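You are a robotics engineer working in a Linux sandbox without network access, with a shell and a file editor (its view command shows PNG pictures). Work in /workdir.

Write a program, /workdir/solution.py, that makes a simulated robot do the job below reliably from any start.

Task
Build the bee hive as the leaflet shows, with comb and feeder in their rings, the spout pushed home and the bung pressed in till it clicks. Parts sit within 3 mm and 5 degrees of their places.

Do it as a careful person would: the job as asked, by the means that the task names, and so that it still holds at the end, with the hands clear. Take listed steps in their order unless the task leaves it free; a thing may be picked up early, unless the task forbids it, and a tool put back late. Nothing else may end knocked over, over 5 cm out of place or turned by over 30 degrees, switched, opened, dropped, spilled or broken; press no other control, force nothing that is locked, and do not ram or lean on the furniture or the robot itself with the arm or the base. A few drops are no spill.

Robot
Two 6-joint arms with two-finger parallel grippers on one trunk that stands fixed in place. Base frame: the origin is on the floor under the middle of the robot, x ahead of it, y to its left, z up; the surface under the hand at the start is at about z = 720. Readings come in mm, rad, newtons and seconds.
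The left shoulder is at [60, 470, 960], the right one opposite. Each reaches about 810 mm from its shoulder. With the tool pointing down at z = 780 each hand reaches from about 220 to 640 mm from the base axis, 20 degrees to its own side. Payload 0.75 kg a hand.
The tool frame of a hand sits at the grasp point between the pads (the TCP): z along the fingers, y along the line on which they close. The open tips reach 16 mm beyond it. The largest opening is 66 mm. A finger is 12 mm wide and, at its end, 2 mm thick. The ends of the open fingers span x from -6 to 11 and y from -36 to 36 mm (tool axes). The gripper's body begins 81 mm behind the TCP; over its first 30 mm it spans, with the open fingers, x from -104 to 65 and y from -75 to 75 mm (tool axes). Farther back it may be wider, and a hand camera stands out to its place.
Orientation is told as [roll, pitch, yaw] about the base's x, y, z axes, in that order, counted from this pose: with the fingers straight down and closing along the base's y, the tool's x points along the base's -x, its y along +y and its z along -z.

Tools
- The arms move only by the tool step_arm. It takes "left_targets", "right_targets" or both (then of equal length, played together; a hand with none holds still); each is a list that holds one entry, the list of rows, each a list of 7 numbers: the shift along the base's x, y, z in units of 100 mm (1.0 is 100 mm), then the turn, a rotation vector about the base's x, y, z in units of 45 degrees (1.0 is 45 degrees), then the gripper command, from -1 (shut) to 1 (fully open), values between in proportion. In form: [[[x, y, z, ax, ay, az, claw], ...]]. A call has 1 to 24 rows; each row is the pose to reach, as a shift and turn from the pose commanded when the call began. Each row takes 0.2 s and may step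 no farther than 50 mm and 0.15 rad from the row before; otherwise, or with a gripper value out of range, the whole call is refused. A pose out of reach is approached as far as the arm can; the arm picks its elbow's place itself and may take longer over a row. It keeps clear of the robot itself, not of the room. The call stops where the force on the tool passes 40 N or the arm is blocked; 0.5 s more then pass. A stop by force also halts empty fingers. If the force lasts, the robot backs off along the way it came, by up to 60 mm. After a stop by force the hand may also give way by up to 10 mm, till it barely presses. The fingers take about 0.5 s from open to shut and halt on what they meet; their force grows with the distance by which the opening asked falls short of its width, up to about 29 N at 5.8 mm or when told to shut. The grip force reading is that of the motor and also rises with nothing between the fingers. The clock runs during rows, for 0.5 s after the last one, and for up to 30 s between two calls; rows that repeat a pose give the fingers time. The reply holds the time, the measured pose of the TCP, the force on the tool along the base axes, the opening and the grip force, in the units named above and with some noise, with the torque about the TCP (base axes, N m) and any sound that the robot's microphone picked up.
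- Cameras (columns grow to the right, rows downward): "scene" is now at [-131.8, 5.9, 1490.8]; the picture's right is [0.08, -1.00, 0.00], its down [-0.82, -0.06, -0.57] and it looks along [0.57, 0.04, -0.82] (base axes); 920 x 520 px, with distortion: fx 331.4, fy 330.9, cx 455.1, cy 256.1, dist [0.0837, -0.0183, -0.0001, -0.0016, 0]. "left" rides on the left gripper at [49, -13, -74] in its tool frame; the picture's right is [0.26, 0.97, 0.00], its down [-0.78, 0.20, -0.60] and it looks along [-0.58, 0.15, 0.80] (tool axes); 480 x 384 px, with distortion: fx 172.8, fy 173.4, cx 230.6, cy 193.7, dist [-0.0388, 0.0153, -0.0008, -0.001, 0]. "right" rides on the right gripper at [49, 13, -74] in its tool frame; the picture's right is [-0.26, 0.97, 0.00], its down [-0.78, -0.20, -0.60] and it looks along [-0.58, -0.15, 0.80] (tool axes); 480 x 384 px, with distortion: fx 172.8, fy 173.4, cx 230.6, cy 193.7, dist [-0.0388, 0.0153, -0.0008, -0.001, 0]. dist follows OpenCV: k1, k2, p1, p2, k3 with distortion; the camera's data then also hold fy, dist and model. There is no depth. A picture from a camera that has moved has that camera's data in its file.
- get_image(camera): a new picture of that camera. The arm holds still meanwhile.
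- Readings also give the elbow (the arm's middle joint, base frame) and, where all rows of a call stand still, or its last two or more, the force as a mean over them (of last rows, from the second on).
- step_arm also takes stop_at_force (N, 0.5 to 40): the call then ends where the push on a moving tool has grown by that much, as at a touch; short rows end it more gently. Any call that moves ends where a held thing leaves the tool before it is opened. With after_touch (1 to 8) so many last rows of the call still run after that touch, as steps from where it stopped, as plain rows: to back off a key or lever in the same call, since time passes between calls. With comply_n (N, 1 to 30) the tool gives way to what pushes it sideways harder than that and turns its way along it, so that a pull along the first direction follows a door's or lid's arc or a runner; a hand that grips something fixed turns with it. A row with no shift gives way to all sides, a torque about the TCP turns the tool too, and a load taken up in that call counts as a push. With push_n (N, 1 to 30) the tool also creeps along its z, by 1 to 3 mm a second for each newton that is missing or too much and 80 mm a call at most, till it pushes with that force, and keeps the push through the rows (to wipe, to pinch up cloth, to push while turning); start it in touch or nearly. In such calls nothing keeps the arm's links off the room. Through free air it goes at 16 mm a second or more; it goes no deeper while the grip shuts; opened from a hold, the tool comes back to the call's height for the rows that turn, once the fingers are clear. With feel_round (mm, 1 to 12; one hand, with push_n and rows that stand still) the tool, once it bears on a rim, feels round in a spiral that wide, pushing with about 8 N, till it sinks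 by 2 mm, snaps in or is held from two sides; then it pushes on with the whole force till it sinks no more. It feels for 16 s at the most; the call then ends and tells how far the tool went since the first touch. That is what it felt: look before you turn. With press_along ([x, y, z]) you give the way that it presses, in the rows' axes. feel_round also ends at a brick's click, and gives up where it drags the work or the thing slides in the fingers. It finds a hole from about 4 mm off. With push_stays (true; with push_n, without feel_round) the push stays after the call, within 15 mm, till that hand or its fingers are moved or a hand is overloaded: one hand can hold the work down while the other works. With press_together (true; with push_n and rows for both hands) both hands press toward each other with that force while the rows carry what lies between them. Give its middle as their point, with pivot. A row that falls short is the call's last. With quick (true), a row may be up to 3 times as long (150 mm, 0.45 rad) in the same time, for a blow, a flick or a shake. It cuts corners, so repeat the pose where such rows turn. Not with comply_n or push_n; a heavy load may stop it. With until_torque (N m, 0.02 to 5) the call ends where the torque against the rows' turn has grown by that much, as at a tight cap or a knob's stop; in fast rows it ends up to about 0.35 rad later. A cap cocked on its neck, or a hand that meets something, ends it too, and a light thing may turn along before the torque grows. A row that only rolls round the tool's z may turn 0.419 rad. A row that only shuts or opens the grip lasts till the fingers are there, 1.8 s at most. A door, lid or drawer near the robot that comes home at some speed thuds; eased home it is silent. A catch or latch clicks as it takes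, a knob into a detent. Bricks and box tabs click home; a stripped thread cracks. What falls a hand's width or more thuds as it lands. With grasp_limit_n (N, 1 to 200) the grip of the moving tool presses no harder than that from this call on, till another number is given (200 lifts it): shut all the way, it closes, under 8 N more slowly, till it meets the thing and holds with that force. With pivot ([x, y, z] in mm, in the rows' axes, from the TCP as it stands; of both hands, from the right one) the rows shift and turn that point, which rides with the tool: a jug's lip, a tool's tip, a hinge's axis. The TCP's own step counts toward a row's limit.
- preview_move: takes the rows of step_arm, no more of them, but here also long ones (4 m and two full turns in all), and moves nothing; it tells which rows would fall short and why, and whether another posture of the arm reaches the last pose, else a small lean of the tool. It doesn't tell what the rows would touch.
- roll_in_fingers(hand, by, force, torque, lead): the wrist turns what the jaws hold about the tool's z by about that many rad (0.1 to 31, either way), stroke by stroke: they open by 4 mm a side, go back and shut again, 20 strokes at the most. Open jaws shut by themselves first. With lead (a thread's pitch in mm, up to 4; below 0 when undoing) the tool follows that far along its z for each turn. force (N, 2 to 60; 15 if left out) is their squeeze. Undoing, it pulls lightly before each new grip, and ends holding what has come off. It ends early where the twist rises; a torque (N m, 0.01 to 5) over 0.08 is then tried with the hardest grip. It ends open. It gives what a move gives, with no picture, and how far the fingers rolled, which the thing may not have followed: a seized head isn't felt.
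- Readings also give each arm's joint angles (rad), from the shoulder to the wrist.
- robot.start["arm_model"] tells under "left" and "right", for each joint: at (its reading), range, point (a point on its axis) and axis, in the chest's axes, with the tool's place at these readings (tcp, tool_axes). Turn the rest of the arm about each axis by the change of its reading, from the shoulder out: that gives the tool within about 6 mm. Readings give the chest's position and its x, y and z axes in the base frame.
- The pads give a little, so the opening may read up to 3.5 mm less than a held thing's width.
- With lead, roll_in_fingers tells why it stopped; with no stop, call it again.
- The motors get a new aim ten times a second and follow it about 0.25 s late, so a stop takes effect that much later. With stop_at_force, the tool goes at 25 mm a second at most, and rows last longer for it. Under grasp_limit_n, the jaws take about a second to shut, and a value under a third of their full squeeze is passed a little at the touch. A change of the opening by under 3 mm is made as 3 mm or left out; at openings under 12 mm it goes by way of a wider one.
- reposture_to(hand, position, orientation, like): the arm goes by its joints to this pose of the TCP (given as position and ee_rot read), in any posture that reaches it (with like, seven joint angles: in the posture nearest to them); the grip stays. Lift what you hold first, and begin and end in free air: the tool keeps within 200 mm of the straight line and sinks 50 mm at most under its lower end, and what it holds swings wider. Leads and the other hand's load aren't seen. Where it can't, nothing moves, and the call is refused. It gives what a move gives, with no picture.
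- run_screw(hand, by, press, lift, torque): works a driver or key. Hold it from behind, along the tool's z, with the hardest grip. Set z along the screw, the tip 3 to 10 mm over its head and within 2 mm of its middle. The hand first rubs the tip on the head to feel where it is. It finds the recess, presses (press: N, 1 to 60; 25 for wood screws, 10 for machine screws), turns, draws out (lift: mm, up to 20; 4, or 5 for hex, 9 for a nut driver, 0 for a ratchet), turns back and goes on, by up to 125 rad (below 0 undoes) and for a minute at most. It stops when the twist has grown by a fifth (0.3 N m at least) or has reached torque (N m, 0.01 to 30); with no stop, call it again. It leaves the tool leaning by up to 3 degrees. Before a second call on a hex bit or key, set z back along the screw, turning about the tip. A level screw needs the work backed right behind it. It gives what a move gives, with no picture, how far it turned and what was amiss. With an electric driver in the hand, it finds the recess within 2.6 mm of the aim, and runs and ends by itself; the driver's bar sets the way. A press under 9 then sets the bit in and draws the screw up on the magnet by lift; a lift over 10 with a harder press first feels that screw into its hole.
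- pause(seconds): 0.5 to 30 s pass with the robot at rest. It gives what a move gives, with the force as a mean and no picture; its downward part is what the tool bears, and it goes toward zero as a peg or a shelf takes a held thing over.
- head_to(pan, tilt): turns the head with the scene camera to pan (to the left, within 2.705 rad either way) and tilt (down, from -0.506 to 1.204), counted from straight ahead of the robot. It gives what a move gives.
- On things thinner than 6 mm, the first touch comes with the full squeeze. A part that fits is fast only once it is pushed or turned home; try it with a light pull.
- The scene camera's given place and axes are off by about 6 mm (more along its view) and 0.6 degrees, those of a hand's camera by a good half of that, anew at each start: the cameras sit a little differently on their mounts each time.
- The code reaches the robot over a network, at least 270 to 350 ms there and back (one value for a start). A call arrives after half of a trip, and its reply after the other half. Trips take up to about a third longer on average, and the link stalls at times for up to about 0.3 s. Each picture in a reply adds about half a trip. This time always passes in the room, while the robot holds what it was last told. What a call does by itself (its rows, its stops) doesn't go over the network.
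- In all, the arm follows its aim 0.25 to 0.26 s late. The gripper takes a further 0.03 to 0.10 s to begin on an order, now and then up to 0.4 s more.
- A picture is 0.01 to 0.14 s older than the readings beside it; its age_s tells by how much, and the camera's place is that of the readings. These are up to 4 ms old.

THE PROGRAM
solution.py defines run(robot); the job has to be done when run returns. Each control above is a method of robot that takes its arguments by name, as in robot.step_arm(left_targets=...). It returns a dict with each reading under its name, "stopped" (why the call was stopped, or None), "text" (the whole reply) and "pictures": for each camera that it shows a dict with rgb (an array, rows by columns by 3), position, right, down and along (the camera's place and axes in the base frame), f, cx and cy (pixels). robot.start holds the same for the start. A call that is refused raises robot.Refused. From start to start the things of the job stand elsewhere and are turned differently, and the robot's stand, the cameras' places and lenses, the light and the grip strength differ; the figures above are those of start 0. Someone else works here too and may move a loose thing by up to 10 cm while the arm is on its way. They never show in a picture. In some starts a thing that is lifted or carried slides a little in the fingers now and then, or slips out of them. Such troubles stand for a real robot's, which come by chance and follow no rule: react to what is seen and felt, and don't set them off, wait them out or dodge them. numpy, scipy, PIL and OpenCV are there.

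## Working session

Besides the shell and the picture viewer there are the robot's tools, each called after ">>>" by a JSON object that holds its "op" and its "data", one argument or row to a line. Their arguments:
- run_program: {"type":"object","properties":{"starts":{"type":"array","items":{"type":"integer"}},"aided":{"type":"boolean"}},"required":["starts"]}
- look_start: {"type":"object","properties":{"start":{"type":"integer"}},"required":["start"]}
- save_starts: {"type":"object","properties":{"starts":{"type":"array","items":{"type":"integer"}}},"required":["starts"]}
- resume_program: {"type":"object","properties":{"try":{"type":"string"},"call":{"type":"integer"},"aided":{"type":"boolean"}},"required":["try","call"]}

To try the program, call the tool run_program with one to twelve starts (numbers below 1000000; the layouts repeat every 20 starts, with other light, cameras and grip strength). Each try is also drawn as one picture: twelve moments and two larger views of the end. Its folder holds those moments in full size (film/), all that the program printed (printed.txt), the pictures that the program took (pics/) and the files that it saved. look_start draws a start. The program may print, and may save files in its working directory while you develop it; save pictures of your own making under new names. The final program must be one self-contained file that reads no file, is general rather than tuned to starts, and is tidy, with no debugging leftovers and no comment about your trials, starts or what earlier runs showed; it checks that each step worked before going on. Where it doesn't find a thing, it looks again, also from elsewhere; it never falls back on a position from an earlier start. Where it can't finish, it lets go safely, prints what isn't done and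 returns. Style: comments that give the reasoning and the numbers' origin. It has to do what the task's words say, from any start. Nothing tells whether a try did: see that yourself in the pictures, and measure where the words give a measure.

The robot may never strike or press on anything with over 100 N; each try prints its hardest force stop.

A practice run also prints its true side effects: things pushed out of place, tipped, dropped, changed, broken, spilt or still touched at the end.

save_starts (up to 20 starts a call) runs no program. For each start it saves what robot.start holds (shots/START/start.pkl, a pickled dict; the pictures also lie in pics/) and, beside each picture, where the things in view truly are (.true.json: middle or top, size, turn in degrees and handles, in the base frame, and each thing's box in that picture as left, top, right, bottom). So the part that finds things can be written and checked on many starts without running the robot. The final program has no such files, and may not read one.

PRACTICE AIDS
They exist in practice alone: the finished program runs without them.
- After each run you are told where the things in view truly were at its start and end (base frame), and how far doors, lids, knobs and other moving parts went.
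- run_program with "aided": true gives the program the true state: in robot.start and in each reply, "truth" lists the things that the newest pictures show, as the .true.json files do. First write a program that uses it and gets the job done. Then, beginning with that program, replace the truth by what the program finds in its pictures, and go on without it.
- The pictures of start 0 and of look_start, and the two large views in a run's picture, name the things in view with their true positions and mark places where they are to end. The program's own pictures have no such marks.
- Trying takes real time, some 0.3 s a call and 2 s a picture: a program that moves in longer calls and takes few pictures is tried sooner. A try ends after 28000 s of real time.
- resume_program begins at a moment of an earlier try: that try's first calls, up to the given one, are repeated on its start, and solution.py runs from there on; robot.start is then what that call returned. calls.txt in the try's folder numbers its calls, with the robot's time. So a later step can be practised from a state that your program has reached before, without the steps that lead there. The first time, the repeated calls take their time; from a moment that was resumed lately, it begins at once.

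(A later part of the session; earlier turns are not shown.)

```bash
cd /workdir/src; python3 - <<'E'
s=open('b_shapes.py').read()
a=s.index("COLOURS = {"); b=s.index("HONEY_FRAME =")
s=s[:a]+'''COLOURS = {
    'grey': ((-114.5, 0.5, 4.75), (5, 0.1, 0.35)),
    'wood': ((-111, 0.78, 5.1), (2.5, 0.1, 0.2)),
    'bare': ((-113, 0.85, 4.3), (7, 0.25, 0.5)),
    'blue': ((68, 0.7, 4.05), (14, 0.25, 0.4)),
    'green': ((-28, 0.43, 3.8), (24, 0.13, 0.35)),
    'yellow': ((-103.8, 1.77, 4.1), (2, 0.25, 0.3)),
    'red': ((-128.8, 1.87, 4.53), (2.5, 0.3, 0.3)),
    'pink': ((-119.3, 1.21, 4.78), (1.5, 0.13, 0.2)),
    'wax': ((-109.7, 1.18, 4.5), (1.5, 0.2, 0.4)),
    'orange': ((-111, 2.1, 3.9), (2.5, 0.35, 0.4)),
    'cork': ((-113.5, 1.0, 4.3), (2, 0.15, 0.35)),
    'straw': ((-106.7, 0.85, 4.7), (1.8, 0.14, 0.45)),
}

'''+s[b:]
s=s.replace('''    period is the turn after which the part looks the same (0 if it is round),
    twins are the turns after which it only looks nearly the same.
''','''    yaws are the turns that a search has to try, twins the further turns after
    which the part looks nearly the same, rest its pose over its footprint.
''')
s=s.replace("cones=(), period=0, twins=(), rest=np.eye(4)):","cones=(), yaws=(0,), twins=(), rest=np.eye(4)):").replace("self.period, self.twins, self.rest = period, twins, rest","self.yaws, self.twins, self.rest = yaws, twins, rest")
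s=s.replace("cones, 360, (90, 180, 270))","cones, range(0, 90, 9), (90, 180, 270))").replace("cones, 180, (90,))","cones, range(0, 90, 9), (90,))").replace("cones, 360, (180,))","cones, range(0, 180, 9), (180,))")
s=s.replace("period=180, twins=(90,))","yaws=range(0, 180, 9))").replace("period=360)","yaws=range(-105, -74, 5))")
s=s.replace("def round_shape(colour, tiers, extra=(), rest=np.eye(4)):","def round_shape(colour, tiers, extra=(), top_colour=None, **more):")
s=s.replace('''    return Shape([post(0, 0, (r0 + r1) / 2, z0, z1) for r0, z0, r1, z1 in tiers],
                 edges + list(extra), [(colour, np.vstack(sides + [top]))],
                 [(0, 0, *tier) for tier in tiers], rest=rest)''','''    return Shape([post(0, 0, (r0 + r1) / 2, z0, z1) for r0, z0, r1, z1 in tiers],
                 edges + list(extra), [(colour, np.vstack(sides)), (top_colour or colour, top)],
                 [(0, 0, *tier) for tier in tiers], **more)''')
s=s.replace("[circle(0, 0, SPOUT_LENGTH, 5.7)], shift(22, 0, 11) @ turn(Y, -90)),","[circle(0, 0, SPOUT_LENGTH, 5.7)], yaws=range(0, 360, 20),\n                         rest=shift(22, 0, 11) @ turn(Y, -90)),")
s=s.replace("(13.8, BUNG_SHANK, 13.8, BUNG_H)]),","(13.8, BUNG_SHANK, 13.8, BUNG_H)],\n                        top_colour='wood'),")
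s=s.replace('''        low, high = self.skin.min(0), self.skin.max(0)
''','''        low, high = self.edges[:, :3].min(0), self.edges[:, :3].max(0)
''')
s=s.rstrip('\n')+'''
BOARDS = ('first board', 'second board')


'''
open('b_shapes.py','w').write(s)
E
cat > d_arm.py <<'E'
# ---------------------------------------------------------------- the arms
# Link lengths and joint ranges are those of robot.start['arm_model'].

SHOULDER = {'left': np.array([60.0, 470, 960]), 'right': np.array([60.0, -470, 960])}
MIRROR = {'left': -1, 'right': 1}       # the left arm counts joints 1, 4 and 6 the other way
UPPER_ARM, FOREARM, WRIST_TO_TCP = np.array([60.0, 0, 300]), 300.0, 199.8
JOINT_RANGE = np.array([[-3.05, -1.81, 0.03, -3.05, -1.83, -3.05],
                        [3.05, 1.22, 3.10, 3.05, 2.19, 3.05]])
DOWN = turn(Y, 180)                     # the tool's pose at roll = pitch = yaw = 0
# A finger's half width and thickness along the tool's z; its middle is at x = 2.5.
FINGER = np.array([[-75, 23, 26], [-45, 30, 26], [-20, 19, 19], [0, 10.5, 8.5], [16, 4, 2]])
FINGER_X, FULL_OPENING = 2.5, 66.0
GRIPPER = [box(-22, 26, -75, 75, -103, -72),        # the fingers' rail
           box(26, 60, -36, 36, -100, -73),         # the camera
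           box(-104, -22, -40, 40, -150, -100),     # the housing
           box(-40, 45, -45, 45, -200, -100)]       # motor and wrist


def links(side, q):
    """Points on the six joints' axes, these axes, and the tool's pose."""
    sign = MIRROR[side]
    A = rot(Z * sign * q[0])
    B = A @ rot(Y * q[1])
    C = B @ rot(Y * q[2])
    D = C @ rot(Z * sign * q[3])
    R = D @ rot(Y * q[4]) @ rot(Z * sign * q[5])
    shoulder = SHOULDER[side]
    elbow = shoulder + B @ UPPER_ARM
    wrist = elbow + C[:, 2] * FOREARM
    return (np.array([shoulder, shoulder, elbow, wrist, wrist, wrist]),
            np.array([sign * Z, A[:, 1], A[:, 1], sign * C[:, 2], D[:, 1], sign * R[:, 2]]),
            pose(R, wrist + R[:, 2] * WRIST_TO_TCP))


def forward(side, q):
    return links(side, q)[2]


def jacobian(side, q, point=0 * Z):
    """The twist about a point, in base axes, that each joint gives the tool."""
    points, axes, _ = links(side, q)
    return np.c_[np.cross(axes, point - points), axes].T


def inverse(side, T):
    """Joint angles with the elbow up and the wrist bent forward, or None."""
    wrist = T[:3, 3] - T[:3, 2] * WRIST_TO_TCP - SHOULDER[side]
    a, b, c = norm(UPPER_ARM), FOREARM, norm(wrist)
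    if not 50 < c < a + b:
        return None
    azimuth = np.arctan2(wrist[1], wrist[0])
    zenith = np.arccos(wrist[2] / c)
    upper = zenith - np.arccos((a * a + c * c - b * b) / (2 * a * c))
    upper -= np.arctan2(UPPER_ARM[0], UPPER_ARM[2])
    fore = zenith + np.arccos((b * b + c * c - a * a) / (2 * b * c))
    M = (rot(Z * azimuth) @ rot(Y * fore)).T @ T[:3, :3]
    sign = MIRROR[side]
    return np.array([sign * azimuth, upper, fore - upper, sign * np.arctan2(M[1, 2], M[0, 2]),
                     np.arccos(np.clip(M[2, 2], -1, 1)), sign * np.arctan2(M[2, 1], -M[2, 0])])


def finger_size(z):
    return np.interp(z, FINGER[:, 0], FINGER[:, 1]), np.interp(z, FINGER[:, 0], FINGER[:, 2])


def arm_solids(side, q, opening, margin=0):
    """The arm as groups for Solids; the links are cylinders of 45 mm radius."""
    points, _, tool = links(side, q)
    hand = list(GRIPPER)
    cuts = (16, 8, 0, -10, -20, -45, -75)
    for z1, z0 in zip(cuts, cuts[1:]):
        width, thickness = np.maximum(finger_size(z0), finger_size(z1))
        hand += [box(FINGER_X - width - margin, FINGER_X + width + margin,
                     s * (opening / 2 - margin), s * (opening / 2 + thickness + margin),
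                     z0, z1 + margin) for s in (-1, 1)]
    return [(tool, hand)] + [(pose(aligning(Z, b - a), a), [post(0, 0, 45, -30, norm(b - a) + 30)])
                             for a, b in (points[1:3], points[2:4])]


def hand_points(opening):
    """Points on the hand's skin in the tool's frame, and the extra room each needs."""
    fingers = []
    for z in (16, 10, 3, -5, -14, -24, -34, -45, -58, -70):
        width, thickness = finger_size(z)
        fingers += [(FINGER_X + x * width, s * (opening / 2 + y * thickness), z) for s in (-1, 1)
                    for x, y in ((-1, 0), (0, 0), (1, 0), (-0.6, 1), (0.6, 1))]
    body = np.vstack([box_edges(solid, 16)[:, :3] for solid in GRIPPER])
    return np.vstack([fingers, body]), np.r_[np.zeros(len(fingers)), np.full(len(body), 5.0)]


E
cat > e_world.py <<'E'
# ---------------------------------------------------------------- the estimate

# The joints read wrong by an offset that stays, chiefly in the wrist (the 2 to 6
# degrees of the robot's data), and by a wobble that changes with posture and load.
OFFSET = np.array([0.6, 0.6, 0.6, 3.0, 3.0, 3.0]) * DEG
WOBBLE = np.array([0.03, 0.04, 0.04, 0.07, 0.07, 0.07]) * DEG
GOOD_FIT = 0.36         # share of edges met; chance fits on wood grain stay below 0.3


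class World:
    """A Kalman filter over a tree of frames: tools, cameras and parts.

    Each frame but the tools has a parent (None is the base), a pose in it, and
    six states for a twist of that pose. A held part hangs on its tool, a built
    one on the floor, so a picture of any of them tells about all that it rides on.
    """

    def __init__(self):
        blocks = [f'{side} {kind}' for side in SIDES for kind in ('offset', 'wobble', 'camera')]
        blocks += ['scene camera', *SHAPES]
        self.slot = {name: slice(6 * i, 6 * i + 6) for i, name in enumerate(blocks)}
        self.P = np.zeros((6 * len(blocks),) * 2)
        self.parent, self.local, self.errors = {}, {}, {}
        self.q, self.opening = {}, {}
        for side in SIDES:
            for kind, sigma in (('offset', OFFSET), ('wobble', WOBBLE)):
                self.errors[f'{side} {kind}'] = np.zeros(6)
                self.loosen(f'{side} {kind}', np.diag(sigma ** 2))

    def parts(self):
        return [name for name in SHAPES if name in self.local]

    def error(self, side):
        return self.errors[f'{side} offset'] + self.errors[f'{side} wobble']

    def joints(self, side):
        return self.q[side] + self.error(side)

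    def read(self, side, q):
        """Takes new joint readings. The wobble is renewed over some 0.3 rad of travel."""
        keep = np.exp(-np.abs(q - self.q.get(side, q)).max() / 0.3)
        self.q[side], name = q, f'{side} wobble'
        self.errors[name] *= keep
        self.P[self.slot[name]] *= keep
        self.P[:, self.slot[name]] *= keep
        self.loosen(name, (1 - keep ** 2) * np.diag(WOBBLE ** 2))

    def locate(self, name):
        """A frame's pose, and its twist about the base's origin by each state."""
        if name is None or name in SIDES:
            T, J = np.eye(4), np.zeros((6, len(self.P)))
            if name:
                T = forward(name, self.joints(name))
                for kind in ('offset', 'wobble'):
                    J[:, self.slot[f'{name} {kind}']] = jacobian(name, self.joints(name))
            return T, J
        T, J = self.locate(self.parent[name])
        T = T @ self.local[name]
        J[:, self.slot[name]] += adjoint(T)
        return T, J

    def pose(self, name):
        return self.locate(name)[0]

    def relative(self, a, b):
        """The pose of b in a, and the twist of b in its own frame by each state."""
        (A, JA), (B, JB) = self.locate(a), self.locate(b)
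        return inv(A) @ B, adjoint(inv(B)) @ (JB - JA)

    def doubt(self, a, b):
        J = self.relative(a, b)[1]
        return J @ self.P @ J.T

    def loosen(self, name, covariance):
        self.P[self.slot[name], self.slot[name]] += covariance

    def put(self, name, parent, T, covariance):
        """Forgets what was known of a frame and starts it anew."""
        self.parent[name], self.local[name] = parent, T
        self.P[self.slot[name]] = self.P[:, self.slot[name]] = 0
        self.loosen(name, covariance)

    def attach(self, name, parent, covariance):
        """Hangs a part on another frame, where it is now."""
        A = np.eye(len(self.P))
        self.local[name], A[self.slot[name]] = self.relative(parent, name)
        self.parent[name], self.P = parent, A @ self.P @ A.T
        self.loosen(name, covariance)

    def update(self, measure, R, gate=np.inf):
        """Takes in measure() = (residual, its Jacobian), unless it is too unlikely."""
        total = np.zeros(len(self.P))
        for _ in range(3):
            residual, H = measure()
            innovation = residual + H @ total
            weight = np.linalg.inv(H @ self.P @ H.T + R)
            if not total.any() and innovation @ weight @ innovation > gate:
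                return False
            K = self.P @ H.T @ weight
            step = K @ innovation - total
            total += step
            for name in self.errors:
                self.errors[name] += step[self.slot[name]]
            for name in self.local:
                self.local[name] = self.local[name] @ nudge(step[self.slot[name]])
        A = np.eye(len(self.P)) - K @ H
        self.P = A @ self.P @ A.T + K @ R @ K.T
        return True

    def footprint(self, name):
        return self.pose(name) @ inv(SHAPES[name].rest)

    def ground(self, name, F):
        """The height at which a part with this footprint stands level, else None."""
        shape = SHAPES[name]
        if name in BOARDS:
            return TABLE_Z
        centre = apply(F @ shape.rest, shape.centre)
        skin = apply(F @ shape.rest, shape.skin)
        for board in set(BOARDS) & set(self.local):
            inside = (150, 155) - np.abs(apply(inv(self.pose(board)), np.vstack([centre, skin]))[:, :2])
            if inside[0].min() > 10:
                return TABLE_Z + BOARD_H
            if inside.min(1).max() > -5:
                return None     # it may hang over the board's edge
        return TABLE_Z

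    def stand(self, name):
        """Takes in that a loose part stands level on the table or on a board."""
        height = self.ground(name, self.footprint(name))
        sigma = np.array([0.2, 0.15 * DEG, 0.15 * DEG])
        if height is None:
            height, sigma = TABLE_Z + BOARD_H / 2, np.array([3, 4 * DEG, 4 * DEG])

        def measure():
            F, J = self.footprint(name), self.locate(name)[1]
            rise = np.r_[Z, np.cross(F[:3, 3], Z)] @ J
            return np.r_[height - F[2, 3], np.cross(F[:3, 2], Z)[:2]], np.vstack([rise, J[3:5]])

        return self.update(measure, np.diag(sigma ** 2), gate=30)

    def groups(self, leave_out=(), margin=0):
        """Groups for Solids of all parts and arms but the named ones."""
        groups = [(self.pose(name), SHAPES[name].solids)
                  for name in self.parts() if name not in leave_out]
        for side in SIDES:
            if side not in leave_out:
                groups += arm_solids(side, self.joints(side), self.opening[side], margin)
        return groups

    def sight(self, picture, name):
        view = inv(self.pose(f'{picture.camera} camera'))
        # A board lies under the other parts, and a misplaced one would hide their feet.
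        groups = self.groups((name, *BOARDS), margin=1.5)
        return Sight(picture, SHAPES[name], Solids([(view @ T, rows) for T, rows in groups]))

    def track(self, picture, name):
        """Fits a part near its expected pose and takes that in; tells whether it could."""
        camera, shape, sight = f'{picture.camera} camera', SHAPES[name], self.sight(picture, name)
        T, doubt = self.relative(camera, name)[0], self.doubt(camera, name)
        centre = apply(T, shape.centre)
        about = adjoint(shift(*-shape.centre))
        sigma = np.sqrt((about @ doubt @ about.T).diagonal())
        reach = 3 * sigma[:3].max() * picture.K[0, 0] / norm(centre)
        if reach > 3:
            rolls = (-6, -3, 0, 3, 6) if sigma[3:].max() > DEG and shape.radius > 30 else (0,)
            depths = (-0.08, -0.04, 0, 0.04, 0.08) if reach > 10 else (0,)
            T = max((sight.match(pose(rot(unit(centre) * roll * DEG), centre * depth) @ T,
                                 int(min(reach, 40)))
                     for roll in rolls for depth in depths), key=first)[1]
        T, information, pull, met = sight.fit(T, 4 * doubt + spread(0.5, 0.5))
        if met < GOOD_FIT or sight.edges(T)[1] < 0.2:
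            return False
        R = np.linalg.inv(information + np.linalg.inv(spread(200, 200)))
        pull = R @ pull

        def measure():
            expected, J = self.relative(camera, name)
            return twist(inv(expected) @ T) + pull, J

        # However sharp the edges, the models' sizes are good to some 0.15 mm only,
        # which makes the distance doubtful in proportion.
        depth = np.r_[T[:3, :3].T @ centre, 0 * Z] * 0.15 / shape.radius
        return self.update(measure, R + spread(0.1, 0.1) + np.outer(depth, depth), gate=35)

    def search(self, picture, name, around=None, radius=np.inf):
        """Looks for a part standing on the table. Gives (score, footprint), best first."""
        shape, sight = SHAPES[name], self.sight(picture, name)
        camera = self.pose(f'{picture.camera} camera')
        view, height = inv(camera), TABLE_Z + (name not in BOARDS) * BOARD_H / 2
        middle = apply(shape.rest, shape.centre)
        others = [other for other in self.parts()
                  if other != name and (other in BOARDS) == (name in BOARDS)]
        taken = [(apply(self.pose(other), SHAPES[other].centre), SHAPES[other].radius)
                 for other in others]

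        def footprint(spot, yaw):
            return shift(*spot[:2], height) @ turn(Z, yaw) @ shift(*-middle[:2], 0)

        def attempt(spot, yaw, reach):
            score, T = sight.match(view @ footprint(spot, yaw) @ shape.rest, reach)
            ray = camera[:3, :3] @ apply(T, shape.centre)
            spot = camera[:3, 3] + ray * (height + middle[2] - camera[2, 3]) / ray[2]
            free = all(norm(spot - centre) > 0.7 * (size + shape.radius) for centre, size in taken)
            return score * free, spot, yaw

        # Within a tile of a ninth of the camera's height the perspective hardly
        # changes, so there the part's picture can simply be shifted about.
        tile = max(20, (camera[2, 3] - height) / 9)
        found = []
        for spot in grid(np.arange(250, 760, tile), np.arange(-720, 720, tile), [height + middle[2]]):
            seen = apply(view, spot)
            if not picture.within(picture.pixels(seen)) or seen[2] < 0.5 * norm(seen):
                continue
            if around is not None and norm(spot[:2] - around[:2]) > radius + tile:
                continue
            reach = int(min(0.65 * tile * picture.K[0, 0] / seen[2], 30))
            T = view @ footprint(spot, shape.yaws[0]) @ shape.rest
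            if sight.evidence(T, reach)[1].max() > 0.25:
                found.append(max((attempt(spot, yaw, reach) for yaw in shape.yaws), key=first))
        found.sort(key=first, reverse=True)
        steps = (-5, -2.5, 0, 2.5, 5) if len(shape.yaws) > 1 else (0,)
        results = []
        for _, spot, yaw in found[:8]:
            _, spot, yaw = max((attempt(spot, yaw + step, 4) for step in steps), key=first)
            score, spot, yaw = max((attempt(spot, yaw + twin, 1) for twin in (0, *shape.twins)), key=first)
            results.append((score, footprint(spot, yaw)))
        return sorted(results, key=first, reverse=True)


def first(items):
    return items[0]


E
cd ../dev; cat >> lib.py <<'E'
def read_pose(rep,side):
    r,p,y=rep[side+'_ee_rot']; return pose(rot(Z*y)@rot(Y*p)@rot(X*r),rep[side+'_position'])@DOWN
def world_of(st):
    w=World()
    for side in SIDES:
        T=read_pose(st,side); w.read(side,inverse(side,T)); w.opening[side]=st[side+'_opening']
        w.put(side+' camera',side,inv(T)@Picture(side,st['pictures'][side]).told,spread(3,.35))
    return w
E
cat > c2.py <<'E'
from lib import *
for s in map(int,sys.argv[1:]):
    t0=time.time(); st,W=shot(s); w=world_of(st); pic=Picture('scene',st['pictures']['scene']); pic.prepare()
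    w.put('scene camera',None,pic.told,spread(6,.6)); out=[]
    for n in SHAPES:
        r=w.search(pic,n)
        if not r: out.append(n[:9]+' none'); continue
        w.put(n,None,r[0][1]@SHAPES[n].rest,spread(10,5))
        c=apply(w.pose(n),SHAPES[n].centre); cand=[m for m in W if SHAPES[m].radius==SHAPES[n].radius and (m==n or m[-7:]==n[-7:] or 'board' in n)]
        sec=max([sc for sc,F in r if norm(apply(F@SHAPES[n].rest,SHAPES[n].centre)-c)>30]+[0])
        if cand:
            m=min(cand,key=lambda m:norm(W[m][:3,3]-c)); e=norm(apply(W[m],SHAPES[m].centre)-c); dy=wrap(heading((W[m]@inv(SHAPES[m].rest))[:3,0])-heading(r[0][1][:3,0]))
            if len(SHAPES[n].yaws)==1: dy=0
            if n not in('blue frame','floor','spout'): dy=(dy+90)%180-90
            out.append('%s %.2f/%.2f%s'%(n[:4],r[0][0],sec,'' if e<22 and abs(dy)<12 else ' [e%.0f y%.0f]'%(e,dy)))
        else: out.append('%s %.2f [unseen]'%(n[:4],r[0][0]))
    print(s,'%.0fs'%(time.time()-t0),' '.join(out),flush=True)
E
export OMP_NUM_THREADS=1 OPENBLAS_NUM_THREADS=1; python3 c2.py 0 1 2 3 4 5 6 7 8 9 > o1 & sleep 1; python3 c2.py 10 11 12 13 14 15 16 17 18 19 > o2; wait; cat o1 o2
```

```text
0 28s lid 0.71/0.43 blue 0.71/0.34 gree 0.68/0.33 [e16 y-90] firs 0.61/0.34 seco 0.36/0.24 [e12 y-84] floo 0.64/0.25 firs 0.60/0.54 seco 0.54/0.28 comb 0.41/0.22 feed 0.53/0.23 spou 0.42/0.35 bung 0.46/0.43 [e284 y0]
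1 26s lid 0.67/0.29 blue 0.72/0.33 gree 0.68/0.34 firs 0.65/0.62 seco 0.62/0.19 floo 0.62/0.23 firs 0.64/0.54 seco 0.54/0.29 comb 0.49/0.22 feed 0.60/0.23 spou 0.35/0.23 bung 0.56/0.42
2 34s lid 0.68/0.20 blue 0.74/0.31 [e5 y-178] gree 0.73/0.30 firs 0.65/0.42 seco 0.42/0.20 floo 0.66/0.38 firs 0.58/0.54 seco 0.54/0.36 comb 0.45/0.27 feed 0.65/0.26 spou 0.28/0.24 bung 0.57/0.44
3 29s lid 0.73/0.28 blue 0.63/0.32 [e17 y-178] gree 0.73/0.31 firs 0.62/0.62 seco 0.62/0.19 floo 0.72/0.28 firs 0.64/0.62 seco 0.62/0.42 comb 0.33/0.15 feed 0.53/0.26 spou 0.41/0.30 bung 0.60/0.40
4 35s lid 0.67/0.22 blue 0.70/0.34 gree 0.70/0.26 firs 0.63/0.58 seco 0.58/0.23 floo 0.68/0.33 firs 0.63/0.58 seco 0.58/0.35 comb 0.42/0.24 feed 0.58/0.11 spou 0.40/0.26 bung 0.57/0.45
5 28s lid 0.73/0.17 blue 0.73/0.30 gree 0.62/0.31 [e11 y-90] firs 0.65/0.57 seco 0.57/0.20 floo 0.66/0.27 firs 0.49/0.49 seco 0.49/0.37 comb 0.40/0.14 feed 0.52/0.36 spou 0.43/0.34 [e153 y58] bung 0.42/0.38 [e196 y0]
6 28s lid 0.74/0.34 blue 0.50/0.34 [e7 y178] gree 0.71/0.34 [e10 y88] firs 0.66/0.65 seco 0.65/0.17 floo 0.62/0.20 firs 0.59/0.52 seco 0.52/0.34 comb 0.42/0.21 feed 0.63/0.23 spou 0.39/0.33 bung 0.50/0.43
7 27s lid 0.74/0.12 blue 0.64/0.30 gree 0.73/0.27 firs 0.63/0.54 seco 0.54/0.14 floo 0.59/0.00 firs 0.63/0.54 seco 0.54/0.35 comb 0.40/0.23 feed 0.58/0.21 spou 0.35/0.19 bung 0.52/0.36
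8 28s lid 0.62/0.18 blue 0.52/0.29 gree 0.68/0.29 firs 0.59/0.56 seco 0.56/0.18 floo 0.67/0.26 firs 0.61/0.57 seco 0.57/0.27 comb 0.40/0.23 feed 0.47/0.29 spou 0.38/0.27 bung 0.53/0.43
9 28s lid 0.67/0.32 [e22 y3] blue 0.70/0.34 gree 0.33/0.29 [e623 y68] firs 0.64/0.18 seco 0.18/0.07 [e208 y-30] floo 0.15/0.13 [e207 y-148] firs 0.60/0.49 seco 0.49/0.32 comb 0.21/0.20 [e291 y0] feed 0.56/0.22 spou 0.21/0.14 [e182 y82] bung 0.45/0.29
10 32s lid 0.73/0.30 blue 0.57/0.31 [e9 y180] gree 0.71/0.27 firs 0.64/0.55 seco 0.55/0.20 floo 0.66/0.32 firs 0.59/0.58 seco 0.58/0.40 comb 0.43/0.26 feed 0.47/0.23 spou 0.33/0.09 bung 0.37/0.36 [e190 y0]
11 28s lid 0.56/0.19 blue 0.65/0.32 gree 0.74/0.32 [e11 y-90] firs 0.63/0.60 seco 0.60/0.20 floo 0.65/0.40 firs 0.65/0.56 seco 0.56/0.31 comb 0.36/0.23 feed 0.62/0.27 spou 0.37/0.34 bung 0.41/0.40 [e178 y0]
12 29s lid 0.75/0.31 blue 0.51/0.29 gree 0.42/0.25 [e17 y-88] firs 0.54/0.51 seco 0.51/0.19 floo 0.65/0.38 firs 0.65/0.57 seco 0.57/0.45 comb 0.37/0.32 feed 0.48/0.22 spou 0.35/0.06 bung 0.44/0.41
13 32s lid 0.65/0.20 blue 0.76/0.28 gree 0.26/0.25 [e394 y-4] firs 0.61/0.22 seco 0.22/0.10 [e194 y6] floo 0.21/0.19 [e502 y16] firs 0.58/0.51 seco 0.51/0.40 comb 0.46/0.24 feed 0.50/0.27 spou 0.34/0.14 bung 0.55/0.08
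14 31s lid 0.65/0.21 blue 0.73/0.38 gree 0.35/0.31 [e652 y42] firs 0.63/0.17 seco 0.17/0.13 [e219 y0] floo 0.09/0.08 [e360 y-78] firs 0.69/0.63 seco 0.63/0.45 comb 0.41/0.13 feed 0.58/0.24 spou 0.39/0.29 bung 0.50/0.19
15 32s lid 0.76/0.29 blue 0.73/0.39 gree 0.62/0.38 [e14 y-89] firs 0.68/0.65 seco 0.65/0.23 floo 0.70/0.29 firs 0.62/0.56 seco 0.56/0.37 comb 0.41/0.30 feed 0.69/0.27 spou 0.38/0.10 bung 0.43/0.41 [e112 y0]
16 27s lid 0.66/0.22 [e23 y0] blue 0.65/0.38 [e8 y180] gree 0.68/0.34 firs 0.70/0.62 seco 0.62/0.19 floo 0.67/0.37 firs 0.67/0.55 seco 0.55/0.39 comb 0.34/0.18 feed 0.64/0.22 spou 0.42/0.26 bung 0.42/0.40 [e308 y0]
17 31s lid 0.68/0.23 blue 0.70/0.36 [e14 y180] gree 0.72/0.34 firs 0.71/0.65 seco 0.65/0.21 floo 0.72/0.25 firs 0.64/0.59 seco 0.59/0.36 comb 0.46/0.23 feed 0.60/0.21 spou 0.37/0.36 bung 0.50/0.33
18 31s lid 0.67/0.25 blue 0.66/0.31 gree 0.70/0.31 [e15 y89] firs 0.69/0.56 seco 0.56/0.19 floo 0.64/0.31 firs 0.62/0.51 seco 0.51/0.45 comb 0.33/0.26 feed 0.67/0.31 spou 0.38/0.34 bung 0.42/0.41 [e23 y0]
19 32s lid 0.69/0.24 blue 0.70/0.32 gree 0.72/0.31 firs 0.66/0.57 seco 0.57/0.18 floo 0.67/0.39 firs 0.64/0.57 seco 0.57/0.38 comb 0.45/0.26 feed 0.58/0.20 spou 0.33/0.12 [e439 y82] bung 0.46/0.46
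```

```bash
cd /workdir/src; python3 - <<'E'
s=open('a_geom.py').read()
s=s.replace('''        self.centre = poses[:, :3, 3] + np.einsum('mij,mj->mi', self.axes, rows[:, :3])

    def distance(self, points):
        """Distance of each point from the nearest solid, below 0 inside."""
        local = np.abs((points - self.centre[:, None]) @ self.axes)
        radial = np.hypot(local[..., 0], local[..., 1])
        local[..., 0] = np.where(self.round, radial, local[..., 0])
        local[..., 1] *= ~self.round
        out = local - self.half[:, None]
        return (norm(np.maximum(out, 0)) + np.minimum(out.max(2), 0)).min(0)

    def hide(self, points, eye):
        """Which of the points are hidden from the eye."""
        start = (points - self.centre[:, None]) @ self.axes
        ray = (eye - points) @ self.axes + 1e-9
        half = self.half[:, None] - 0.4     # so that a solid doesn't hide its own edges
''','''        self.centre = poses[:, :3, 3] + np.einsum('mij,mj->mi', self.axes, rows[:, :3])
        self.size = norm(self.half)

    def distance(self, points, far=50.0):
        """Distance of each point from the nearest solid, below 0 inside, far at most."""
        middle = points.mean(0)
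        near = norm(self.centre - middle) < self.size + norm(points - middle).max() + far
        local = np.abs((points - self.centre[near, None]) @ self.axes[near])
        radial = np.hypot(local[..., 0], local[..., 1])
        local[..., 0] = np.where(self.round[near], radial, local[..., 0])
        local[..., 1] *= ~self.round[near]
        out = local - self.half[near, None]
        return (norm(np.maximum(out, 0)) + np.minimum(out.max(2), 0)).min(0, initial=far)

    def hide(self, points, eye):
        """Which of the points are hidden from the eye."""
        middle = points.sum(0) / max(len(points), 1)
        way = eye - middle
        foot = middle + np.clip((self.centre - middle) @ way / (way @ way), 0, 1)[:, None] * way
        near = norm(self.centre - foot) < self.size + norm(points - middle).max(initial=0)
        start = (points - self.centre[near, None]) @ self.axes[near]
        ray = (eye - points) @ self.axes[near] + 1e-9
        half = self.half[near, None] - 0.4      # so that a solid doesn't hide its own edges
''')
s=s.replace('''        enter, leave = np.minimum(t1, t2).max(2), np.maximum(t1, t2).min(2)
        a = (ray[..., :2] ** 2).sum(2)
        b = (start[..., :2] * ray[..., :2]).sum(2)
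        c = (start[..., :2] ** 2).sum(2) - half[..., 0] ** 2
        root = np.sqrt(np.maximum(b * b - a * c, 0))
        enter = np.where(self.round, np.maximum(enter, (-b - root) / a), enter)
        leave = np.where(self.round, np.minimum(leave, (-b + root) / a), leave)
        return ((leave > enter) & (leave > 0) & (enter < 1)).any(0)
''','''        (x, y, _), (u, v, _) = start.T, ray.T
        a, b = u * u + v * v, x * u + y * v
        root = np.sqrt(np.maximum(b * b - a * (x * x + y * y - half.T[0] ** 2), 0))
        root[:, ~self.round[near, 0]] = np.inf
        enter = functools.reduce(np.maximum, np.minimum(t1, t2).T, (-b - root) / a)
        leave = functools.reduce(np.minimum, np.maximum(t1, t2).T, (-b + root) / a)
        return ((leave > enter) & (leave > 0) & (enter < 1)).any(1)
''').replace("import itertools\n","import functools\nimport itertools\n").replace("    return np.linalg.norm(v, axis=-1)","    return np.sqrt(np.einsum('...i,...i', v, v, dtype=float))")
open('a_geom.py','w').write(s)
s=open('c_vision.py').read()
a=s.index("        colour = total(DIRECTIONS + shape.spot_colours"); b=s.index("    def match(self")
s=s[:a]+'''        # Each colour that should show has to be there, hence the geometric mean.
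        colours = []
        for index in np.unique(shape.spot_colours):
            these = shown & (shape.spot_colours == index)
            if facing[these].sum() > 1:
                colours.append(total(DIRECTIONS + index, picture.pixels(apply(T, points[these])),
                                     facing[these] / facing[these].sum()))
        return edge, np.prod(colours, 0) ** (1 / len(colours)) if colours else 0 * edge

'''+s[b:]
s=s.replace("score = edge * (0.15 + colour)","score = edge * (0.1 + colour)")
open('c_vision.py','w').write(s)
E
cd ../dev; cat > c2.py <<'E'
from lib import *
ims=[]
for s in map(int,sys.argv[2:]):
    t0=time.time(); st,W=shot(s); w=world_of(st); pic=Picture('scene',st['pictures']['scene']); pic.prepare()
    w.put('scene camera',None,pic.told,spread(6,.6)); out=[]
    for n in SHAPES:
        r=w.search(pic,n)
        if not r or r[0][0]<.2: out.append(n[:4]+' none'); continue
        w.put(n,None,r[0][1]@SHAPES[n].rest,spread(10,5))
        c=apply(w.pose(n),SHAPES[n].centre); cand=[m for m in W if SHAPES[m].radius==SHAPES[n].radius and (m==n or m[-12:]==n[-12:] or 'board' in n)]
        sec=max([(sc,tuple(F[:3,3])) for sc,F in r if norm(apply(F@SHAPES[n].rest,SHAPES[n].centre)-c)>30]+[(0,(0,0,0))])
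        e=999
        if cand:
            m=min(cand,key=lambda m:norm(W[m][:3,3]-c)); e=norm(apply(W[m],SHAPES[m].centre)-c)
        if n in('comb','spout','bung','feeder','green frame') or e>25: out.append('%s %.2f/%.2f%s'%(n[:4],r[0][0],sec[0],'' if e<25 else ' [e%.0f]'%e))
        if n in ('bung','spout') and sec[0]>.75*r[0][0]:
            for P in (c,np.array(sec[1])):
                u,v=pic.pixels(apply(inv(pic.told),P)).astype(int); im=cv2.resize(pic.rgb[v-20:v+20,u-20:u+20,::-1].astype(np.uint8),None,fx=4,fy=4,interpolation=cv2.INTER_CUBIC); cv2.putText(im,f'{s} {n}',(2,12),0,.45,(255,255,255)); ims.append(im)
    print(s,'%.0fs'%(time.time()-t0),' '.join(out),flush=True)
pickle.dump(ims,open(sys.argv[1],'wb'))
E
cat > c2.sh <<'E'
export OMP_NUM_THREADS=1 OPENBLAS_NUM_THREADS=1; python3 c2.py i1 0 1 2 3 4 5 6 7 8 9 > o1 & sleep 1; python3 c2.py i2 10 11 12 13 14 15 16 17 18 19 > o2; wait; cat o1 o2
python3 -c "
from show import *
grid(pickle.load(open('i1','rb'))+pickle.load(open('i2','rb')),8)"
E
bash c2.sh
```

```text
0 9s gree 0.65/0.12 comb 0.39/0.21 feed 0.50/0.20 spou 0.40/0.33 bung 0.44/0.41 [e284]
1 8s gree 0.66/0.18 comb 0.47/0.20 feed 0.58/0.21 spou 0.33/0.21 bung 0.53/0.39
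2 10s gree 0.71/0.13 comb 0.43/0.26 feed 0.62/0.25 spou 0.27/0.21 bung 0.54/0.41
3 8s gree 0.70/0.15 comb 0.31/0.13 feed 0.51/0.24 spou 0.39/0.29 bung 0.57/0.32
4 10s gree 0.64/0.12 comb 0.40/0.22 feed 0.56/0.10 spou 0.38/0.09 bung 0.54/0.43
5 7s gree 0.58/0.12 comb 0.38/0.15 feed 0.49/0.21 spou 0.32/0.04 bung 0.38/0.35 [e198]
6 8s gree 0.68/0.16 comb 0.40/0.19 feed 0.60/0.20 spou 0.37/0.30 bung 0.47/0.40
7 8s gree 0.62/0.15 comb 0.38/0.20 feed 0.55/0.19 spou 0.33/0.27 bung 0.50/0.32
8 8s gree 0.66/0.14 comb 0.38/0.21 feed 0.45/0.27 spou 0.36/0.26 bung 0.50/0.37
9 7s gree 0.26/0.04 comb none feed 0.53/0.20 spou 0.36/0.15 bung 0.43/0.40
10 10s gree 0.66/0.15 comb 0.41/0.24 feed 0.44/0.21 spou 0.31/0.08 bung 0.34/0.30 [e190]
11 8s gree 0.71/0.16 comb 0.34/0.22 feed 0.59/0.25 spou 0.35/0.32 bung 0.39/0.38
12 8s gree 0.40/0.16 comb 0.35/0.31 feed 0.46/0.21 spou 0.34/0.02 bung 0.42/0.39
13 9s gree none comb 0.44/0.29 feed 0.48/0.26 spou 0.32/0.11 bung 0.51/0.33
14 9s gree 0.21/0.08 comb 0.39/0.12 feed 0.55/0.22 spou 0.37/0.28 bung 0.47/0.38
15 9s gree 0.59/0.11 comb 0.39/0.28 feed 0.66/0.25 spou 0.36/0.09 bung 0.43/0.39
16 8s gree 0.66/0.11 comb 0.32/0.16 feed 0.61/0.19 spou 0.40/0.24 bung 0.40/0.38 [e308]
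17 9s gree 0.71/0.12 comb 0.44/0.21 feed 0.57/0.20 spou 0.35/0.33 bung 0.48/0.31
18 8s gree 0.69/0.11 comb 0.31/0.24 feed 0.64/0.29 spou 0.36/0.32 bung 0.39/0.35
19 9s gree 0.69/0.12 comb 0.43/0.23 feed 0.55/0.18 spou 0.31/0.13 [e439] bung 0.44/0.41
```

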